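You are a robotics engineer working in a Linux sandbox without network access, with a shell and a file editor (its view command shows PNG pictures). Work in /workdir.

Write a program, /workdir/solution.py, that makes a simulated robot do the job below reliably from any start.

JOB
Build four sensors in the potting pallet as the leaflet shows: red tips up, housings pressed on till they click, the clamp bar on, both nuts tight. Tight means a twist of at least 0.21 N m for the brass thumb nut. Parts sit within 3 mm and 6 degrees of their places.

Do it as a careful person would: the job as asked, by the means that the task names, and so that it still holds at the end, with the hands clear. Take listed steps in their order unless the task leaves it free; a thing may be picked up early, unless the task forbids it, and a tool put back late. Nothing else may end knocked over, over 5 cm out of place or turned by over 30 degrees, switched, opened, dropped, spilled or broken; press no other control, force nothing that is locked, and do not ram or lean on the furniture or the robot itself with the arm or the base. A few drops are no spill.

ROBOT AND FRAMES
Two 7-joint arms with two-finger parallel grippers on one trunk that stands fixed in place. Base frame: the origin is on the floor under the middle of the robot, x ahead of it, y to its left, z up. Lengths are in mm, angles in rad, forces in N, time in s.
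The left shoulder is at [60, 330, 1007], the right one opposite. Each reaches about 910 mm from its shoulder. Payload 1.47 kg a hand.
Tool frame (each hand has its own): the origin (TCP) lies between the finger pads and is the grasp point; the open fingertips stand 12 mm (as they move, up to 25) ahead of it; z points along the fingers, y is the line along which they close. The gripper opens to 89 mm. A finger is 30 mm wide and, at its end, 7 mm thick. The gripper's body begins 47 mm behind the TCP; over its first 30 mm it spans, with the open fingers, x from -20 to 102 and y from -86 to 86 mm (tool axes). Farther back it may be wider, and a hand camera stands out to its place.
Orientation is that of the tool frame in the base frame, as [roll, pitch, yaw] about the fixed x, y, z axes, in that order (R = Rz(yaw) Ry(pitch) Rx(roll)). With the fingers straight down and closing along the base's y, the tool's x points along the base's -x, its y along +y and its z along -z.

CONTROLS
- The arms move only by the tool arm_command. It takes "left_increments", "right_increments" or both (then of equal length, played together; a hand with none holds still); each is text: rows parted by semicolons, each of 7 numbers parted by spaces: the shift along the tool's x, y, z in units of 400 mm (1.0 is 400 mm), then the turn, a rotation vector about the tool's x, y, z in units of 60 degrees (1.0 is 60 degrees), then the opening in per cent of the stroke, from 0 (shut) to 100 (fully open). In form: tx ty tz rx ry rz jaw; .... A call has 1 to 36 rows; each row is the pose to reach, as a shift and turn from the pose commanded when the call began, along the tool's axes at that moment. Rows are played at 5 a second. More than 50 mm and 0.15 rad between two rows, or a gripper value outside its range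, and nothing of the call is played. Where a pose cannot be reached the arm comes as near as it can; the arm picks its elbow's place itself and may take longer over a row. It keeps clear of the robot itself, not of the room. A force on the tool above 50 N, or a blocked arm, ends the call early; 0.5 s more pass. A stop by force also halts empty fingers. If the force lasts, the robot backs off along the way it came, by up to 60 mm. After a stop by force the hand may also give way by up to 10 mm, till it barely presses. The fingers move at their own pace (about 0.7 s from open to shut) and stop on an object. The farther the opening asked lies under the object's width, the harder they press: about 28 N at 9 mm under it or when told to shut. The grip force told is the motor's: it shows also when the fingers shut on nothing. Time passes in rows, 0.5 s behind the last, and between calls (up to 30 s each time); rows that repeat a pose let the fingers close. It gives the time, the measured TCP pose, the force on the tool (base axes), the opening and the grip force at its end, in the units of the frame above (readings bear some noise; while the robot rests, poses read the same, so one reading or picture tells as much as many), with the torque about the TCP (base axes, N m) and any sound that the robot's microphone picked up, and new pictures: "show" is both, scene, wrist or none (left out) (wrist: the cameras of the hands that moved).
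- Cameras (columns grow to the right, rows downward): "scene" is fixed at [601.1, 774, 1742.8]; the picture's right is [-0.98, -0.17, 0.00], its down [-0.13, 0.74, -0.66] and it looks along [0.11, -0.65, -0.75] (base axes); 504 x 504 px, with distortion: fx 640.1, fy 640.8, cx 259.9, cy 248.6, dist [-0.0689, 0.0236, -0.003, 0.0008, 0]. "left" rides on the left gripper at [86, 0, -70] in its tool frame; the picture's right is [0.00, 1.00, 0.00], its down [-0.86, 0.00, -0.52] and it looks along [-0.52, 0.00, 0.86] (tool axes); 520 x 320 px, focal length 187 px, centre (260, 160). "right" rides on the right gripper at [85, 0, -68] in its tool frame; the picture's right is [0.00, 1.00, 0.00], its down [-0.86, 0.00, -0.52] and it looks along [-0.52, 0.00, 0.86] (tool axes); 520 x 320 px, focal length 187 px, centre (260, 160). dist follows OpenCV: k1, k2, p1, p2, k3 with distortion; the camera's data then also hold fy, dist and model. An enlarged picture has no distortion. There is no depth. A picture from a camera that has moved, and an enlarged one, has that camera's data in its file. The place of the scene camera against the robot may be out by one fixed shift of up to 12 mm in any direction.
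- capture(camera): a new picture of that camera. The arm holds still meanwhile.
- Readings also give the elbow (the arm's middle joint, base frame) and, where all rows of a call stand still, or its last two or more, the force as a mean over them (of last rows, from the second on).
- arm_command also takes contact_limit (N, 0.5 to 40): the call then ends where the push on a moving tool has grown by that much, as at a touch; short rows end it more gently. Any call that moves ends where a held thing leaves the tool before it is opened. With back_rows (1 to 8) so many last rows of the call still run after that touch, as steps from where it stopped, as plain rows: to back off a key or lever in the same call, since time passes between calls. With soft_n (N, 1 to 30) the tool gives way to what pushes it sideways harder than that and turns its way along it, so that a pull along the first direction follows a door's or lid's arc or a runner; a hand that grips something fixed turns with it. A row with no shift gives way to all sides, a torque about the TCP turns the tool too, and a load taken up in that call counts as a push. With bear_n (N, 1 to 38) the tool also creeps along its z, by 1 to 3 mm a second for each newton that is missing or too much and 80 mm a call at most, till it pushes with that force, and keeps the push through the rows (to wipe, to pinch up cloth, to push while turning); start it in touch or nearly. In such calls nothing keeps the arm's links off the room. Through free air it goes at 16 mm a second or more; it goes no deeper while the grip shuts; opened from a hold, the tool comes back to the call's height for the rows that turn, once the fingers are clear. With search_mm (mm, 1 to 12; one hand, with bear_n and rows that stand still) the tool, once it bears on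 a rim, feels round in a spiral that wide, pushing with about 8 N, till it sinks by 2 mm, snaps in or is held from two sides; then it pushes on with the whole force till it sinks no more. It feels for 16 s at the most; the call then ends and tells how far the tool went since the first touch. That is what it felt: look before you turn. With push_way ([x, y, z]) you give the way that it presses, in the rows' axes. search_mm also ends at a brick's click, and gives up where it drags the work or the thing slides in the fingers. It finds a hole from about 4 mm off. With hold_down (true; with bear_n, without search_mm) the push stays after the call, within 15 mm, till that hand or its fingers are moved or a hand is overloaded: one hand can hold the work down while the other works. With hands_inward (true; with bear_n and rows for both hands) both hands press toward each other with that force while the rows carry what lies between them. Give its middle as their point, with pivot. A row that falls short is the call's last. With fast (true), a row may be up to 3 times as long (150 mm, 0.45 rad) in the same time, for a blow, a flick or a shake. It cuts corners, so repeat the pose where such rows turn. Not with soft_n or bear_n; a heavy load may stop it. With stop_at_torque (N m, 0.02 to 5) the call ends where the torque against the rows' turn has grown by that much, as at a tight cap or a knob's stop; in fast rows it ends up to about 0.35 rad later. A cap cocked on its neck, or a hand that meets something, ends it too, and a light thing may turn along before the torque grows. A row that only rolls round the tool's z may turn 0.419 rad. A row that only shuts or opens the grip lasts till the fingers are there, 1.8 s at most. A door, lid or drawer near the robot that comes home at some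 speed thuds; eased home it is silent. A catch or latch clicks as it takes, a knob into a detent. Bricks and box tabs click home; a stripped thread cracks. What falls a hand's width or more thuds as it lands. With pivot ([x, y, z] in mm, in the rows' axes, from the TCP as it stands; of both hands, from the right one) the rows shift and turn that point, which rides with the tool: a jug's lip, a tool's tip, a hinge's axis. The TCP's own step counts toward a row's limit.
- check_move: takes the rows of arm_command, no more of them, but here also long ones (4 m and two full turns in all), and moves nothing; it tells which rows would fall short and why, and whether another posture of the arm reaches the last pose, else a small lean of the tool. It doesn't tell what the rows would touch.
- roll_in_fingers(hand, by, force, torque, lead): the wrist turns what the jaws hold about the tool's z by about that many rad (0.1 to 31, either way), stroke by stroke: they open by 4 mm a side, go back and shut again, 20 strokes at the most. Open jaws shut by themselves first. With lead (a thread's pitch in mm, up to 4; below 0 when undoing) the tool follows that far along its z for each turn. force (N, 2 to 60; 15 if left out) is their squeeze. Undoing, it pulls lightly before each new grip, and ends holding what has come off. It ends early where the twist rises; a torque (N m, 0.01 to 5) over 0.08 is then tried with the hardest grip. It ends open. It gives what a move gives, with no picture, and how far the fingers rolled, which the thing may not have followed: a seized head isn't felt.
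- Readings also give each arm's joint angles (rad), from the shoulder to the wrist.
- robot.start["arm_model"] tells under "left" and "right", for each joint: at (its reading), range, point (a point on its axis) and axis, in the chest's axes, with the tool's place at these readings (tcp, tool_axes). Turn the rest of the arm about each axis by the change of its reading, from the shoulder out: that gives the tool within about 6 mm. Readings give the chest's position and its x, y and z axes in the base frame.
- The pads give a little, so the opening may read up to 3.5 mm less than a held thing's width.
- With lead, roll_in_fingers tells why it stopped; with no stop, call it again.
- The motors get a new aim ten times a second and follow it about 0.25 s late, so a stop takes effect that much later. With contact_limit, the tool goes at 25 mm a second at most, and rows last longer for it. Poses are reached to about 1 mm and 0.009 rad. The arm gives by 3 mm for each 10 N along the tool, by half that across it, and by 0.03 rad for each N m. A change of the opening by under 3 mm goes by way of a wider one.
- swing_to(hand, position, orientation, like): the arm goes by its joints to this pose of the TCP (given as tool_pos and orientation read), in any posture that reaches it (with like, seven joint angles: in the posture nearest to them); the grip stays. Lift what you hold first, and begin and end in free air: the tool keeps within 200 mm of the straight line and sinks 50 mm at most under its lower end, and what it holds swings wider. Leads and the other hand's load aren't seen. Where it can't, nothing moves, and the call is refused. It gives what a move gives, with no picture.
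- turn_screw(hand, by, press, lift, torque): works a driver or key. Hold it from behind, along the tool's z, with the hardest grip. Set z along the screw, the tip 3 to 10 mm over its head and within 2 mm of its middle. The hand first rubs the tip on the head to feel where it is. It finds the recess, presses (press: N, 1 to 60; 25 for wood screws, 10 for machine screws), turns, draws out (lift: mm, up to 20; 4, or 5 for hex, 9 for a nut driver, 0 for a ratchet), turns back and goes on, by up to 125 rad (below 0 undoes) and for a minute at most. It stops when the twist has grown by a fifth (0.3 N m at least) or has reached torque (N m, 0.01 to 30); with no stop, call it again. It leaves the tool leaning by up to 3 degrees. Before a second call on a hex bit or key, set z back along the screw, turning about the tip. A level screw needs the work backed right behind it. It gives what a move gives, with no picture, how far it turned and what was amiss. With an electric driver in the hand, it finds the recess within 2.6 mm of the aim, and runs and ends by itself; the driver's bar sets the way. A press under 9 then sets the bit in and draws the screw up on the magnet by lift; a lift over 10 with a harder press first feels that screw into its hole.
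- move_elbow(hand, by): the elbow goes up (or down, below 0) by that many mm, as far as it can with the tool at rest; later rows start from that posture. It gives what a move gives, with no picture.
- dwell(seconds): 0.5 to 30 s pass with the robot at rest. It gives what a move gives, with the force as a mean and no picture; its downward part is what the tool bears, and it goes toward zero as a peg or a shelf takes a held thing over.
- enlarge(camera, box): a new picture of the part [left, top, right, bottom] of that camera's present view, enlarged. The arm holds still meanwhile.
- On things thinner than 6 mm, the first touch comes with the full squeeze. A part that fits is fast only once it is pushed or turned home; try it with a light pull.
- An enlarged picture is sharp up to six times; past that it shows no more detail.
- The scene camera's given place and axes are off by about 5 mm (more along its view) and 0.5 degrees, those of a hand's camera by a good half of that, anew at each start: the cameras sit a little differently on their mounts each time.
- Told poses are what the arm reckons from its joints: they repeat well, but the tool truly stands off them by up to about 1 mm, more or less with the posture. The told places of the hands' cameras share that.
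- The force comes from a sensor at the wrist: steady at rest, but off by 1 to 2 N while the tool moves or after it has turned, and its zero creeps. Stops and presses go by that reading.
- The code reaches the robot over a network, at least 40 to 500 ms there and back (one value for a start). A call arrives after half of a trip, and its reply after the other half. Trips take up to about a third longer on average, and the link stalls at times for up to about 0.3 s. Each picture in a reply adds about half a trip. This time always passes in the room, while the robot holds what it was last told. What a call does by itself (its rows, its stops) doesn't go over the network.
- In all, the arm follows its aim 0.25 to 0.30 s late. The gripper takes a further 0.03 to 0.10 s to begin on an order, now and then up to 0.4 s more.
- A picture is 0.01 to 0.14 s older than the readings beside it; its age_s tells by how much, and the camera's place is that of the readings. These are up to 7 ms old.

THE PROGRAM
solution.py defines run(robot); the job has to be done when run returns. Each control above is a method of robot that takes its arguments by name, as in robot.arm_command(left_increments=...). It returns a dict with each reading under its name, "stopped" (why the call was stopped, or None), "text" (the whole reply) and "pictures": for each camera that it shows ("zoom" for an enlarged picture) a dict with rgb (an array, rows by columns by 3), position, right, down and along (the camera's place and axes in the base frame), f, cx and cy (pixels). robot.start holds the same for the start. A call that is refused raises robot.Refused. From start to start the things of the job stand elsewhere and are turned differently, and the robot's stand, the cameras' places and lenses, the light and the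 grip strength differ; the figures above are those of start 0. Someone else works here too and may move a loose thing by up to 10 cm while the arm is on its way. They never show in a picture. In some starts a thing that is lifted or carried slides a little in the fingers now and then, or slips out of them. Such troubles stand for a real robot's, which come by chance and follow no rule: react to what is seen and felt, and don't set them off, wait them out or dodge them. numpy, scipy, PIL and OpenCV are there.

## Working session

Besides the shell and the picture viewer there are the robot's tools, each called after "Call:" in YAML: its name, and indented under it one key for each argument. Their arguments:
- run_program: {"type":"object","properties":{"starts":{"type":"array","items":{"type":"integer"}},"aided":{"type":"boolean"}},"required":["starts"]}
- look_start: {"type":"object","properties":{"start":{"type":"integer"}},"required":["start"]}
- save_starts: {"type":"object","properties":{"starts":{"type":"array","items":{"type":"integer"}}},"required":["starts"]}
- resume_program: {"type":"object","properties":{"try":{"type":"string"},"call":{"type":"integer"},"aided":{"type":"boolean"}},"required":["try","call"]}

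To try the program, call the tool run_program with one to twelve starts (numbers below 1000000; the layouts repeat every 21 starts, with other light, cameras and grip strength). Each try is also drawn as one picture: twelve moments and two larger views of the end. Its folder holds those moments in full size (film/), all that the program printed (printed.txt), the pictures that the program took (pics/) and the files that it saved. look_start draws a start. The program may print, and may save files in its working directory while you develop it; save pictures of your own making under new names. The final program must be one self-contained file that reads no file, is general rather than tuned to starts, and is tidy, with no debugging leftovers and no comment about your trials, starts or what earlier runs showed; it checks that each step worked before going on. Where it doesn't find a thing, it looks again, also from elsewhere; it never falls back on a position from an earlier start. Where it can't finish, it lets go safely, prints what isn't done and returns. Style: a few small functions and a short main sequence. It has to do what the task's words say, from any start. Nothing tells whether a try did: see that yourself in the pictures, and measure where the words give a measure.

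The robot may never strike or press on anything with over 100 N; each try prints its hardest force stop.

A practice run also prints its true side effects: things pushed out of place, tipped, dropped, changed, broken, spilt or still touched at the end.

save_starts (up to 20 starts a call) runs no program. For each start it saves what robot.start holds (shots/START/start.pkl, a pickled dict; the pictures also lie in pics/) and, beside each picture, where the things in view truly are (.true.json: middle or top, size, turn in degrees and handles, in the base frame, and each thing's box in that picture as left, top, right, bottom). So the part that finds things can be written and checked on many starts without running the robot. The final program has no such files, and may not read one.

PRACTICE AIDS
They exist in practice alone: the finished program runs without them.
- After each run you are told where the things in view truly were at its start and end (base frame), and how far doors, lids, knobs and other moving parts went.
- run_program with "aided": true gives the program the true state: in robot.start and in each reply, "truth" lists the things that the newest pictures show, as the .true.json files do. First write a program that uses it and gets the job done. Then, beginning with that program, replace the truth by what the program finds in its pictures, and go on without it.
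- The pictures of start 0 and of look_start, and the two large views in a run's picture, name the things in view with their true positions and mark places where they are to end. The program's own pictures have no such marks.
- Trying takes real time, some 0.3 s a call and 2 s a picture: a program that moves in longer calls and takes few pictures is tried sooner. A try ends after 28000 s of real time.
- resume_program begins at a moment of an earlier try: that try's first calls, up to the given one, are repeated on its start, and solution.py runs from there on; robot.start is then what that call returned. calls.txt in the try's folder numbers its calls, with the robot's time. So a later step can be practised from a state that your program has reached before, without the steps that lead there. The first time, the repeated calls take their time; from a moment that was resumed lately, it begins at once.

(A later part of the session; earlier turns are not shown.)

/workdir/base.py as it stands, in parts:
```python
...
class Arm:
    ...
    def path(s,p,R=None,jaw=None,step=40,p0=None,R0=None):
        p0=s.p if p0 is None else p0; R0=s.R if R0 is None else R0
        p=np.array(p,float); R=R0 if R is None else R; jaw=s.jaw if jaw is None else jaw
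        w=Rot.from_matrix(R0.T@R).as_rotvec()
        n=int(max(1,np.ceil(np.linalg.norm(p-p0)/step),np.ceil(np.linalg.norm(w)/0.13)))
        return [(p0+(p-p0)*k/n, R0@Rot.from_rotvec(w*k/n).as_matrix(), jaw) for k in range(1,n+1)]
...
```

View /workdir/m047.png

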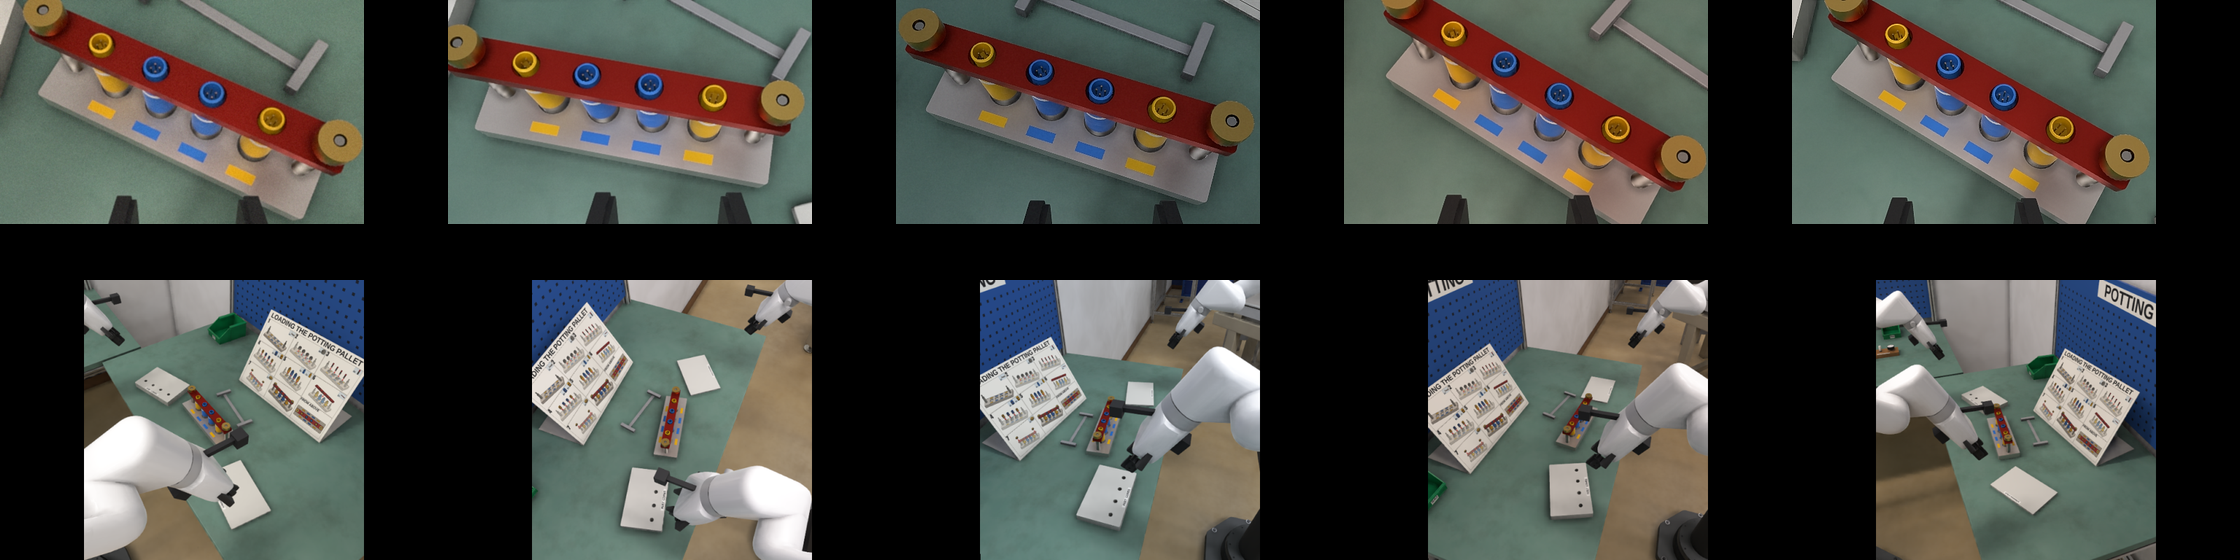

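```bash
cd /workdir && sed -n 1,700p solution.py
```

```text
"""Loads the potting pallet: feet, cores, coils, housings, clamp bar, thumb nuts.

Lengths are in mm in the base frame. The work lies beyond the reach of an upright hand, so the
hands lean 45 degrees outward. The lower corner of the fingers (the "tip") then grips a part, and
the hand's camera looks straight down on it.
"""
from collections import namedtuple
from contextlib import suppress
from itertools import islice, product

import cv2
import numpy as np
from scipy.optimize import least_squares
from scipy.spatial.transform import Rotation

UP = np.array([0.0, 0.0, 1.0])
rad = np.radians

# The hand, in tool axes.
TIP = np.array([-14.8, 0.0, 24.8])
CAMERA_AT = np.array([86.0, 0.0, -70.0])
CAMERA_AXES = Rotation.from_euler("xyz", [-31.13, 0, 90], degrees=True).as_matrix()
SHOULDER = np.array([60.0, 330.0, 1007.0])
POSTURE = [0.5, 0.0, 1.9, 0.0, 0.2, 0.0]
PARK = np.array([560.0, 330.0, 970.0])
LEAN = rad(45)
STEEP = rad(55)

# The bench and the pallet; places on the pallet count along it, to the left.
BENCH = 740.0
DECK = BENCH + 20
CLEAR = BENCH + 135
NESTS = (66.0, 22.0, -22.0, -66.0)
STUDS = (108.0, -108.0)
STUD_TOP = DECK + 69
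MARKS = [(along, across) for along in NESTS for across in (28.0, -28.0)]
MARK_SIZE = np.array([24.0, 9.0])

# rings: circles on the top face; face: radius at which that face shows its colour;
# depth: how far the tip reaches below the top; tray: height that the part stands on;
# seat: height of its foot when built in; entry: height of its foot where it begins to go in;
# plain: how well its top shows from afar; home: the side on which it is looked for first.
Part = namedtuple("Part", "name width height rings face depth tray seat entry plain home")
FOOT = Part("foot", 26, 20, (5.15, 6.1, 9.7, 10.4), 8.0, 13.0, BENCH + 22, DECK - 6, DECK, 0.42, 285)
CORE = Part("core", 10, 40, (4.25, 5.0), 2.5, 19.0, BENCH + 5, DECK + 2, DECK + 14, 0.55, 285)
COIL = Part("coil", 19, 22, (5.4, 6.1, 9.5), 7.7, 17.0, BENCH + 8, DECK + 14, DECK + 42, 0.65, -285)
HOUSING = Part("housing", 26, 51, (6.3, 7.4, 8.0), 9.5, 30.0, BENCH + 8, DECK + 9, DECK + 42, 0.42, -285)
NUT = Part("nut", 28, 14, (4.1, 13.6), 9.0, 12.0, BENCH, DECK + 63, STUD_TOP, 0.65, 0)
UPTURNED_FOOT = FOOT._replace(rings=(12.6,))
# Each stretch of a part's side as (from, to, radius), upward from its middle; the first shows its colour.
SIDES = {FOOT: ((-10, 4, 13), (4, 10, 10.2)), CORE: ((8, 20, 5), (-20, 8, 5)), NUT: ((-3, 7, 13.6), (-7, -3, 8)),
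         COIL: ((-4, 4, 9.5), (-8, 8, 9.5), (-11, 11, 9.5)), HOUSING: ((-25.5, 13.5, 13), (13.5, 25.5, 8))}
KINDS = [(FOOT, "grey"), (CORE, "red"), (NUT, "brass")]
KINDS += [(part, colour) for part in (COIL, HOUSING) for colour in ("yellow", "blue")]
GROUNDS = (BENCH, BENCH + 8, BENCH + 22)
FRONT = (610, 0)
AREAS = ((680, 285), FRONT, (680, -285))
FAR_AREAS = ((830, 150), (830, -150), (660, 540), (660, -540))
PLAY = 6.0  # how much wider than a part the fingers open round it
PITCH = 1.25
TIGHT = 0.21  # N m

# The clamp bar, and the height of its top when it is on.
BAR_SIZE = np.array([240.0, 30.0])
BAR_THICKNESS = 8.0
BAR_ON = DECK + 55
PINCH_GAP = 7.5  # from the fingers to the bar's end before they close in
DRAW = 10.0  # how far the bar is drawn nearer at a time


class Trouble(Exception):
    """A step could not be done."""


def heading(angle):
    return np.array([np.cos(angle), np.sin(angle), 0.0])


def level(point, height):
    return np.array([point[0], point[1], height])


def leaning(azimuth, lean=LEAN):
    """Tool axes for fingers that lean toward the azimuth and close level, the camera on top."""
    z = heading(azimuth) * np.sin(lean) - UP * np.cos(lean)
    y = heading(azimuth - np.pi / 2)
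    return np.column_stack([np.cross(y, z), y, z])


def turned(rotvec):
    return Rotation.from_rotvec(rotvec).as_matrix()


class Frame(namedtuple("Frame", "middle azimuth slope", defaults=[0.0])):
    """An oblong thing; the azimuth points across it, away from the robot; it rises to the left."""

    def way(self):
        return heading(self.azimuth + np.pi / 2) + UP * self.slope

    def at(self, along, across=0.0):
        return self.middle + along * self.way() + across * heading(self.azimuth)

    def raised(self, height, across=0.0):
        return Frame(level(self.at(0.0, across), height), self.azimuth)

    def changed(self, x):
        x = np.pad(x, (0, 5 - len(x)))
        return Frame(self.middle + x[[0, 1, 3]], self.azimuth + x[2] / 100, self.slope + x[4] / 100)


# ---------------------------------------------------------------- seeing

class View:
    """A picture from a hand's camera, placed by the tool's pose and the camera's mount."""

    def __init__(self, picture, tcp, axes, mount):
        self.picture, self.tcp, self.axes = picture, tcp, axes
        self.centre = np.array([picture["cx"], picture["cy"]])
        self.eye = tcp + axes @ (CAMERA_AT + mount[:3])
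        self.turn = axes @ CAMERA_AXES @ turned(mount[3:] / 100)

    def pixel(self, points):
        rays = (points - self.eye) @ self.turn
        return self.centre + self.picture["f"] * rays[..., :2] / rays[..., 2:]

    def point(self, pixel, height):
        ray = self.turn @ np.append((pixel - self.centre) / self.picture["f"], 1.0)
        return self.eye + ray * (height - self.eye[2]) / ray[2]

    def align(self, seen, true):
        """Moves the camera so that a frame seen in one place lies in another."""
        spin = turned(UP * (true.azimuth - seen.azimuth))
        self.eye, self.turn = true.middle + spin @ (self.eye - seen.middle), spin @ self.turn

    def plan(self, frame, half, step):
        """The level patch round a frame as seen from above, and the place of each of its cells."""
        along, across = (np.arange(-round(h / step), round(h / step) + 1) * step for h in half)
        places = frame.at(along[None, :, None], across[:, None, None])
        pixels = (self.pixel(places) - 0.5).astype(np.float32)
        image = cv2.remap(self.picture["rgb"].astype(np.float32), pixels, None, cv2.INTER_LINEAR,
                          borderValue=(np.nan,) * 3)
        return image, places


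def tint(image, colour):
    """How strongly each pixel shows a colour: about 0 for grey, 0.3 and more for the colour."""
    red, green, blue = np.moveaxis(np.nan_to_num(image), -1, 0)
    yellow, glare = np.minimum(red - blue, 1.5 * (green - blue)), 3 * np.maximum(red - 200, 0)
    strength = {"yellow": yellow, "brass": yellow + glare, "blue": blue - red,
                "green": 4 * (green - red - np.maximum(blue - green, 0)),
                "red": red - np.maximum(2 * green - blue, blue)}[colour]
    return strength / (red + green + blue + 20)


def ring_kernel(radii, step, width):
    reach = int((max(radii) + 2 * width) / step) + 1
    y, x = np.mgrid[-reach:reach + 1, -reach:reach + 1] * step
    rings = [np.exp(-0.5 * ((np.hypot(x, y) - radius) / width) ** 2) for radius in radii]
    return sum(ring / ring.sum() for ring in rings) / len(rings), np.arctan2(y, x)


def edge_field(image):
    """The cosine and sine of twice the way across each edge, weighted by how plain the edge is (0 to 1)."""
    smooth = cv2.GaussianBlur(np.log(image + 20), (0, 0), 1.0)
    gy, gx = (np.nan_to_num(g) for g in np.gradient(smooth, axis=(0, 1)))
    cosine, sine = (gx * gx - gy * gy).mean(-1), (2 * gx * gy).mean(-1)
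    slope = np.hypot(cosine, sine) ** 0.5 + 1e-6
    return np.array([cosine, sine]) / (slope * (slope + 0.04))


def colour_gate(image, colour, face):
    """1 where a face of this shape shows the colour, 0 where it does not."""
    if colour == "grey":
        shown = np.max([tint(image, other) for other in ("yellow", "blue", "red")], axis=0) < 0.16
    else:
        shown = tint(image, colour) > (0.045 if colour == "red" else 0.13)
    return np.clip(4 * cv2.filter2D(shown.astype(np.float32), -1, face / face.sum()) - 2.4, 0, 1)


def likeness(view, part, colour, centre, half, step):
    """For each place round a centre, how well the top of this part shows there."""
    margin = round((max(*part.rings, part.face) + 2) / step)
    image, places = view.plan(Frame(centre, 0.0), (half + margin * step,) * 2, step)
    (cosine, sine), (ring, angle) = edge_field(image), ring_kernel(part.rings, step, max(step, 0.2))
    fit = cv2.filter2D(cosine, -1, ring * np.cos(2 * angle)) + cv2.filter2D(sine, -1, ring * np.sin(2 * angle))
    face, _ = ring_kernel([2, part.face], step, 1) if colour == "grey" else ring_kernel([part.face], step, 0.5)
    inner = np.s_[margin:-margin, margin:-margin]
    return (fit * colour_gate(image, colour, face))[inner], places[inner]


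def side_likeness(view, part, colour, frame, half, step):
    """For each place round a frame, how well a part shows that lies there with its top toward the azimuth."""
    margin = round(29 / step)
    image, places = view.plan(frame, (half + margin * step,) * 2, step)
    up, out = np.mgrid[-margin:margin + 1, -margin:margin + 1] * step
    low, high, radius = np.transpose(SIDES[part])[..., None, None]
    between, within = (low < up) & (up < high), abs(out) < radius
    lines = np.exp(-0.5 * (np.array([abs(out) - radius, up - low, up - high]) / step) ** 2)
    sides, ends = (lines[0] * between).max(0), (lines[1:] * within).max((0, 1))
    streaks = (between & within).any(0) * (1 - ends)
    kernel = (sides / sides.sum() + streaks / streaks.sum() - ends / ends.sum()) / 3
    fit = cv2.filter2D(edge_field(image)[0], -1, kernel)
    face = (low[0] + 1 < up) & (up < high[0] - 1) & (abs(out) < radius[0] - 2)
    inner = np.s_[margin:-margin, margin:-margin]
    return (fit * colour_gate(image, colour, face))[inner], places[inner]


def peak(scores, places):
    """The best score and its place, finer than a cell."""
    row, column = np.unravel_index(np.argmax(scores), scores.shape)
    near = np.s_[max(row - 2, 0):row + 3, max(column - 2, 0):column + 3]
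    weight = np.clip(scores[near] - 0.85 * scores[row, column], 0, None) + 1e-9
    return scores[row, column], np.tensordot(weight, places[near], 2) / weight.sum()


def shared_peaks(maps, floor):
    """The score and the place of each peak that all these maps show, the highest first."""
    scores, places = np.min([cv2.dilate(scores, np.ones((3, 3))) for scores, _ in maps], axis=0), maps[0][1]
    while scores.max() > floor:
        score, place = peak(scores, places)
        yield score, place
        scores[np.linalg.norm(places - place, axis=-1) < 9] = 0


def find_clutter(views, centre):
    """Points at the height of a tray over all that is not bare bench."""
    plans = [view.plan(Frame(level(centre, GROUNDS[-1]), 0.0), (200, 200), 3.0) for view in views]
    green = np.fmax.reduce([tint(image, "green") + 0 * image[..., 0] for image, _ in plans])  # nan where unseen
    return plans[0][1][cv2.medianBlur((green < 0.12).astype(np.uint8), 3) > 0]


def find_top(view, part, colour, guess, half, heights):
    """The score and the place of a part's top near a guess, at the best of these heights."""
    _, rough = peak(*likeness(view, part, colour, guess, half, 0.4))
    pixel = view.pixel(rough)
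    found = [peak(*likeness(view, part, colour, view.point(pixel, z), 1.5, 0.15)) for z in heights]
    return max(found, key=lambda item: item[0])


def find_pallet(view):
    """The pallet's rough frame from its eight coloured marks, or None."""
    best, frame = 0.08, None
    for azimuth in rad(np.arange(-45, 46, 2.5)):
        image, places = view.plan(Frame(np.array([720.0, 0.0, DECK]), azimuth), (280, 220), 2.0)
        marked = cv2.blur(np.maximum(tint(image, "yellow"), tint(image, "blue")), (11, 3))
        marked -= np.maximum(np.roll(marked, 5, 0), np.roll(marked, -5, 0))
        votes = np.sort([np.roll(marked, (-int(b / 2), -int(a / 2)), (0, 1)) for a, b in MARKS], axis=0)
        score, place = peak(votes[1:5].mean(0), places)
        if score > best:
            best, frame = score, Frame(place, azimuth)
    return frame


def find_marks(view, pallet):
    """The marks that show whole: {(along, across): (place, colour)}."""
    marks, sizes, step = {}, {}, 0.25
    for mark in MARKS:
        image, places = view.plan(Frame(pallet.at(*mark), pallet.azimuth), (21, 13), step)
        image = cv2.GaussianBlur(np.nan_to_num(image), (0, 0), 1.0)
        middle = tuple(n // 2 for n in image.shape[:2])
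        colour = max(("yellow", "blue"), key=lambda c: tint(image, c)[middle])
        if tint(image, colour)[middle] < 0.12:
            continue
        strength = (image[..., 0] - image[..., 2]) * (1 if colour == "yellow" else -1)
        patch = strength > (strength[middle] + np.median(strength)) / 2
        labels = cv2.connectedComponents(patch.astype(np.uint8))[1]
        cells = np.argwhere(labels == labels[middle])
        size = np.sqrt(12 * np.abs(np.linalg.eigvalsh(np.cov(cells.T * step, bias=True))))[::-1]
        if np.abs(size - MARK_SIZE).max() < 3 and len(cells) * step ** 2 > 0.98 * size.prod():
            marks[mark], sizes[mark] = (places[tuple(cells.T)].mean(0), colour), size
    usual = np.median([*sizes.values(), MARK_SIZE - 0.5], axis=0)
    return {mark: marks[mark] for mark in marks if np.abs(sizes[mark] - usual).max() < 0.7}


def fit_frame(frame, sightings, freedoms):
    """The frame that best puts each (view, spot on it, pixel), and the worst miss.

    With 3 freedoms it stays at its height; with 5 it may also rise and slope."""
    def misses(x):
        places = [frame.changed(x).at(*spot) for _, spot, _ in sightings]
        return np.ravel([(view.point(pixel, place[2]) - place)[:2]
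                         for (view, _, pixel), place in zip(sightings, places)])

    fit = least_squares(lambda x: np.append(misses(x), 0.02 * x), np.zeros(freedoms), loss="soft_l1", f_scale=0.2)
    return frame.changed(fit.x), np.abs(misses(fit.x)).max()


def locate_pallet(view, guess):
    """The pallet's exact frame and the colours of its marks, or None."""
    marks = find_marks(view, guess)
    if len(marks) < 3:
        found = find_pallet(view) or guess
        marks = find_marks(view, found)
        if len({across for _, across in marks}) < 2 and np.linalg.norm(found.middle - guess.middle) > 20:
            return None  # one row of marks alone may be either row
        guess = found
    if len(marks) < 3 or np.ptp([along for along, _ in marks]) < 80:
        return None
    pallet, miss = fit_frame(guess, [(view, mark, view.pixel(marks[mark][0])) for mark in marks], 3)
    return (pallet, {mark[0]: colour for mark, (_, colour) in marks.items()}) if miss < 1.0 else None


def find_bar(view):
    """The rough frame of the red bar, or None."""
    for height in (DECK, DECK + 30, BAR_ON + 5):
        image, places = view.plan(Frame(np.array([780.0, 0.0, height]), 0.0), (360, 250), 1.5)
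        count, labels = cv2.connectedComponents((tint(image, "red") > 0.22).astype(np.uint8))
        for label in range(1, count):
            middle, size, angle = cv2.minAreaRect(places[labels == label][:, :2].astype(np.float32))
< truncated lines 310-383 >
...n hands}
        rows = {hand.name + "_increments": hand.rows(batches[hand]) for hand in hands}
        reply = hands[0].robot.arm_command(**rows, **options)
        if not all([hand.follow(batches[hand], reply) for hand in hands]):
            return False
    return True


def shift(hands, ways, step, **options):
    """Shifts hands together, each by its own way."""
    count = int(np.linalg.norm(ways, axis=1).max() / step) + 1
    shares = [*np.arange(1, count + 1) / count, 1.0]
    return play({hand: [(hand.aim + way * share, hand.aim_axes) for share in shares]
                 for hand, way in zip(hands, ways)}, **options)


class Hand:
    """One arm. Poses are the place of the finger tip and the tool's axes."""

    def __init__(self, robot, name):
        self.robot, self.name = robot, name
        self.side = 1 if name == "left" else -1
        self.shoulder = SHOULDER * [1, self.side, 1]
        self.lens = {key: robot.start["pictures"][name][key] for key in ("f", "cx", "cy")}
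        self.mount = np.zeros(6)
        self.snapped = self.parked = False
        self.read(robot.start)
        self.aim, self.aim_axes, self.jaw = self.tip, self.axes, 89.0
        self.source = None

    def read(self, reply):
        self.tcp = np.array(reply[self.name + "_tool_pos"], float)
        self.axes = Rotation.from_euler("xyz", reply[self.name + "_orientation"]).as_matrix()
        self.tip = self.tcp + self.axes @ TIP
        self.force = np.array(reply[self.name + "_ft_force"], float)
        self.torque = np.array(reply[self.name + "_wrist_torque"], float)
        self.opening = reply[self.name + "_opening"]
        self.parked = False
        self.snapped |= any(line.startswith("heard") and ("snap" in line or "click" in line)
                            for line in reply.get("text", "").splitlines())

    def bearing(self, point):
        return np.arctan2(point[1] - self.shoulder[1], point[0] - self.shoulder[0])

    def reaches(self, tip, axes):
        """Whether the wrist then lies within the stretched arm's length from the shoulder."""
        way = tip - axes @ (TIP + [0, 0, 247]) - self.shoulder
        ahead = way @ axes[:, 2]
        return np.hypot(np.sqrt(way @ way - ahead ** 2) - 76, ahead) < 646.5

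    def rows(self, poses):
        lines = []
        for tip, axes in poses:
            way = self.aim_axes.T @ (tip - axes @ TIP - self.aim) + TIP
            turn = Rotation.from_matrix(self.aim_axes.T @ axes).as_rotvec()
            numbers = [*way / 400, *turn / rad(60), min(self.jaw / 0.89, 100)]
            lines.append(" ".join(f"{n:.6f}" for n in numbers))
        return "; ".join(lines)

    def follow(self, poses, reply):
        """Takes up a reply, keeping track of the commanded pose; tells whether the poses were reached."""
        self.read(reply)
        if reply["stopped"] and "on the row's line" in reply["text"]:
            way = poses[-1][0] - self.aim
            self.aim = self.aim + way * ((self.tip - self.aim) @ way) / max(way @ way, 1e-6)
        elif reply["stopped"]:
            self.aim, self.aim_axes = self.tip, self.axes
        else:
            self.aim, self.aim_axes = poses[-1]
        if np.linalg.norm(self.tip - self.aim) > 3 + np.linalg.norm(self.force):
            self.aim, self.aim_axes = self.tip, self.axes
            return False
        return not reply["stopped"]

    def move(self, tip, axes=None, step=30.0, **options):
        """Goes straight to a pose; tells whether it got there."""
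        start, goal = (self.aim, self.aim_axes), (tip, self.aim_axes if axes is None else axes)
        angle = Rotation.from_matrix(goal[1] @ start[1].T).magnitude()
        count = int(max(np.linalg.norm(tip - self.aim) / step, angle / 0.1)) + 1
        return play({self: [blend(start, goal, share) for share in [*np.arange(1, count + 1) / count, 1.0]]}, **options)

    def swing(self, tip, axes):
        """Goes by the joints into a plain posture; from any other posture the hand may sag on the way."""
        goal = {"position": (tip - axes @ TIP).tolist(), "like": [self.bearing(tip), *POSTURE],
                "orientation": Rotation.from_matrix(axes).as_euler("xyz").tolist()}
        try:
            for _ in range(2):  # a swing ends early where a held thing leaves the fingers
                if self.follow([(tip, axes)], self.robot.swing_to(hand=self.name, **goal)):
                    return
        except self.robot.Refused:
            self.move(tip, axes)

    def face(self, axes):
        if np.abs(axes - self.aim_axes).max() > 0.002:
            self.move(self.aim, axes)

    def travel(self, tip, axes):
        """Goes through free air with the arm in one upright plane, which keeps its height, and turns on arrival."""
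        self.rise()
        self.face(leaning(self.bearing(self.aim), np.arccos(-self.aim_axes[2, 2])))
        self.swing(tip, leaning(self.bearing(tip), np.arccos(-axes[2, 2])))
        self.face(axes)

    def set_jaw(self, width):
        self.jaw = width
        play({self: [(self.aim, self.aim_axes)] * 2})

    def holds(self, part):
        return abs(self.opening - part.width + 0.7) < 2.5

    def release(self):
        """Stops pressing, lets go and rises."""
        self.move(level(self.aim, self.tip[2]), step=5)
        self.set_jaw(max(self.jaw, self.opening + PLAY))
        self.rise()

    def rise(self):
        if self.aim[2] < CLEAR - 1:
            self.move(level(self.aim, CLEAR), step=15)

    def park(self):
        if not self.parked:
            spot = PARK * [1, self.side, 1]
            self.travel(spot, leaning(0.0, rad(30)))
            self.parked = np.linalg.norm(self.tip - spot) < 10

    def look(self, point, zoom):
        """An enlarged picture round a point."""
        size = np.array([520, 320])
        pixel = View(self.lens, self.tcp, self.axes, self.mount).pixel(point)
        half = size / zoom / 2
        pixel = np.clip(pixel, half, size - half)
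        box = [int(round(n)) for n in (*(pixel - half), *(pixel + half))]
        picture = self.robot.enlarge(camera=self.name, box=box)["pictures"]["zoom"]
        return View(picture, self.tcp, self.axes, self.mount)

    def look_from(self, point, azimuth, lean, distance, zoom):
        """Goes to where the camera faces a point from a distance, and looks."""
        axes = leaning(azimuth, lean)
        self.travel(point - axes @ (CAMERA_AXES[:, 2] * distance + CAMERA_AT - TIP), axes)
        self.set_jaw(89)
        return self.look(point, zoom)


# ---------------------------------------------------------------- the pallet

def search_pallet(hand):
    for x, y, azimuth in ((700, 20, 20), (730, 70, 0), (660, -50, 35)):
        spot = np.array([x, y * hand.side, DECK])
        pallet = find_pallet(hand.look_from(spot, -rad(azimuth) * hand.side, rad(30), 330, 1.7))
        if pallet:
            return pallet
    raise Trouble("the pallet was not found")


def calibrate(hand):
    """Finds how the camera sits on the hand from views of the pallet's marks; gives the pallet."""
    for _ in range(3):
        pallet, sightings = search_pallet(hand), []
        for azimuth, lean, distance in ((25, 30, 250), (-15, 45, 240), (60, 45, 240), (25, 60, 260), (20, 25, 320)):
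            view = hand.look_from(pallet.middle, -rad(azimuth) * hand.side, rad(lean), distance, distance / 115)
            marks = find_marks(view, find_pallet(view) or pallet)
            if len(marks) >= 4:
                sightings.append((view, {mark: view.pixel(place) for mark, (place, _) in marks.items()}))

        def misses(x):
            frame, out = pallet.changed(x[6:]), [0.15 * x[9:], 0.015 * x[:3], 0.12 * x[3:6]]
            for seen, pixels in sightings:
                view = View(seen.picture, seen.tcp, seen.axes, x[:6])
                off = np.array([view.point(pixels[mark], frame.middle[2]) - frame.at(*mark) for mark in pixels])
                out.append((off - 0.88 * off.mean(0))[:, :2].ravel())  # each pose of the arm has its own error
            return np.concatenate(out)

        fit = least_squares(misses, np.zeros(10), loss="soft_l1", f_scale=0.3)
        if len(sightings) >= 4 and fit.fun.std() < 0.25:
            hand.mount = fit.x[:6]
            hand.park()
            return pallet.changed(fit.x[6:9])
    raise Trouble(f"the {hand.name} camera could not be calibrated")


class Station:
    """The two hands and what is known of the pallet."""

    def __init__(self, robot):
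        self.hands = self.left, self.right = Hand(robot, "left"), Hand(robot, "right")
        self.pallet, self.colours = None, {}
        self.views, self.parts, self.misses, self.built = {}, [], [], []

    def forget(self):
        """Drops what was seen on the bench, so that it is looked at afresh."""
        self.views, self.parts = {}, []

    def missed(self, place):
        return sum(np.linalg.norm((place - miss)[:2]) < 5 for miss in self.misses)

    def park(self):
        for hand in self.hands:
            hand.park()

    def other(self, hand):
        return self.right if hand is self.left else self.left

    def only(self, hand):
        """Gets the other hand out of this one's way."""
        self.other(hand).park()
        hand.rise()
        return hand

    def hand_for(self, point):
        return self.only(self.left if point[1] >= 0 else self.right)

    def is_built_in(self, top):
        return any(np.linalg.norm((self.pallet.at(along) - top)[:2]) < 12 for along in NESTS + STUDS)

    def is_on_pallet(self, place):
        way = place - self.pallet.middle
        return abs(way @ self.pallet.way()) < 130 and abs(way @ heading(self.pallet.azimuth)) < 42

    def see_pallet(self, view):
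        found = locate_pallet(view, self.pallet)
        if not found or any(self.colours.get(along, colour) != colour for along, colour in found[1].items()):
            return False
        self.pallet = found[0]
        self.colours.update(found[1])
        return True

    def track_pallet(self, hand, along, azimuth=None):
        """Looks at the pallet from before a place on it, whatever the hand holds."""
        hand.rise()
        for back, height in ((100, CLEAR), (70, CLEAR), (120, CLEAR + 50), (0, CLEAR + 90)):
            tip = level(self.pallet.at(along / 2, -back), height)
            go = hand.move if np.linalg.norm(tip - hand.aim) < 110 else hand.travel
            go(tip, leaning(hand.bearing(tip) if azimuth is None else azimuth))
            if self.see_pallet(hand.look(self.pallet.middle, 2.4 if height == CLEAR else 1.6)):
                return
        raise Trouble("the pallet's marks could not be seen")

    def uprights(self, without=None):
        """Points on the edges of what stands on the pallet."""
        rims = [rim(level(self.pallet.at(along), z), radius)
                for along in STUDS for z, radius in ((STUD_TOP, 4), (BAR_ON - 4, 6), (BAR_ON - 8, 8))]
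        rims += [edges(part, level(self.pallet.at(along), part.seat + part.height))
                 for part, along in self.built if along != without]
        return np.vstack(rims)

    def outline(self):
        """Points on the pallet's deck and on what stands there."""
        deck = [self.pallet.at(along, across) for along in range(-125, 126, 5) for across in range(-40, 41, 10)]
        return np.vstack([deck, self.uprights()])

    def obstacles(self, item):
        """Points on the pallet and on the loose parts other than this one."""
        others = [other for other in self.parts if np.linalg.norm((other.top - item.top)[:2]) > 12]
        return np.vstack([self.outline()] + [edges(other.part, other.top) for other in others])


# ---------------------------------------------------------------- the clamp bar

def search_bar(station):
    """Finds the bar, and then its height from two views along it."""
    for x, y in ((830, 0), (800, -120), (800, 120), (680, -100), (680, 100)):
        hand = station.hand_for([x, y])
        view = hand.look_from(np.array([x, y, DECK]), -rad(15) * hand.side, rad(42), 300, 1.5)
        station.see_pallet(view)
        rough = find_bar(view)
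        if rough:
            azimuth = hand.bearing(rough.middle)
            views = [hand.look_from(rough.at(along), azimuth, rad(50), 290, 1.7) for along in (-55, 55)]
            bar = locate_bar(views, rough)
            if bar and max(abs(bar.at(along)[2] - DECK) for along in STUDS) < 5.5:  # it lies on its stand
                bar = locate_bar(views, bar.raised(DECK), 3)
            if bar:
                return bar
    raise Trouble("the clamp bar was not found")


# room: how far the hand then stays from the loaded pallet.
Hold = namedtuple("Hold", "room hand tip axes")


def pinch_hold(station, hand, bar):
    """The best pose in which shut fingers slant under the bar's end, or None."""
    end, outward, obstacles, options = bar.at(120 * hand.side), bar.way() * hand.side, station.outline(), []
    for roll, lean in product(rad([10, 15, 20, 25] if end[2] > BENCH + 16 else [0]), rad(np.arange(14, 48))):
        axes = turned(-heading(bar.azimuth) * roll * hand.side) @ leaning(bar.azimuth, lean)
        back = min(3 / np.tan(lean) - 3 * np.tan(lean), 11)
        tip = end + outward * (7 / np.cos(roll) - 8 * np.tan(roll)) - heading(bar.azimuth) * back
        tip[2] = max(end[2] - 16, BENCH + 1.2)
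        if all(hand.reaches(tip + outward * gap + UP * z, axes) for gap in (-6, PINCH_GAP) for z in (0, 110)):
            room = min(clearance(tip + outward * gap, axes, 0, obstacles) for gap in (0, PINCH_GAP))
            merit = min(room, 12) - 20 * abs(roll - rad(15)) - 10 * abs(lean - rad(30))
            options.append((merit, Hold(room, hand, tip, axes)))
    return max(options, key=lambda option: option[0])[1] if options else None


def grip_hold(station, bar):
    """A pose in which one hand leans along the bar and takes it across its width, or None."""
    tip = bar.middle - UP * min(BAR_THICKNESS + 3, bar.middle[2] - BENCH - 1)
    for lean, hand in product(rad([45, 50, 55, 60]), station.hands):
        axes = leaning(bar.azimuth - hand.side * np.pi / 2, lean)
        if all(hand.reaches(tip + heading(hand.bearing(tip)) * 12 + UP * z, axes) for z in (0, 120)):
            return Hold(clearance(tip, axes, BAR_SIZE[1] + 16, station.outline()), hand, tip, axes)
    return None


def hook_hold(station, bar, side):
    """The clearest pose with a finger tip in a hole on one side of the bar."""
    options = []
    for along, hand, lean in product((22 * side, 66 * side), station.hands, rad(np.arange(32, 53))):
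        tip = bar.at(along) - UP * BAR_THICKNESS
        axes = leaning(hand.bearing(tip), lean)
        if hand.reaches(tip, axes):
            room = clearance(tip - heading(bar.azimuth) * DRAW, axes, 0, station.outline())
            options.append(Hold(room, hand, tip, axes))
    if not options:
        raise Trouble("the clamp bar lies out of reach")
    return max(options, key=lambda hold: hold.room)
```

```bash
cd /workdir && cat > sheet.py <<'EOF'
import sys,glob,os
from PIL import Image,ImageDraw
def sheet(d,out,lo=0,hi=999,cols=12,w=170):
    fs=sorted(glob.glob(d+'/pics/*_zoom.png'))[lo:hi]
    h=int(w*320/520)
    rows=(len(fs)+cols-1)//cols
    M=Image.new('RGB',(w*cols,h*rows))
    for k,f in enumerate(fs):
        i=Image.open(f).convert('RGB').resize((w,h),Image.LANCZOS)
        D=ImageDraw.Draw(i);D.rectangle([0,0,48,11],fill='black');D.text((1,0),f"{k+lo}:{os.path.basename(f)[:3]}",fill='white')
        M.paste(i,((k%cols)*w,(k//cols)*h))
    M.save(out)
if __name__=='__main__':
    a=sys.argv
    sheet(a[1],a[2],*map(int,a[3:]))
EOF
python3 sheet.py runs/046_start43 s43.png 12; python3 sheet.py runs/046_start47 s47.png 12; python3 sheet.py runs/047_start59 s59.png 12;python3 sheet.py runs/046_start45 s45.png 12;python3 sheet.py runs/047_start50 s50.png 12;python3 sheet.py runs/047_start56 s56.png 12; python3 sheet.py runs/047_start55 s55.png 12
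```

```text
(no output)
```

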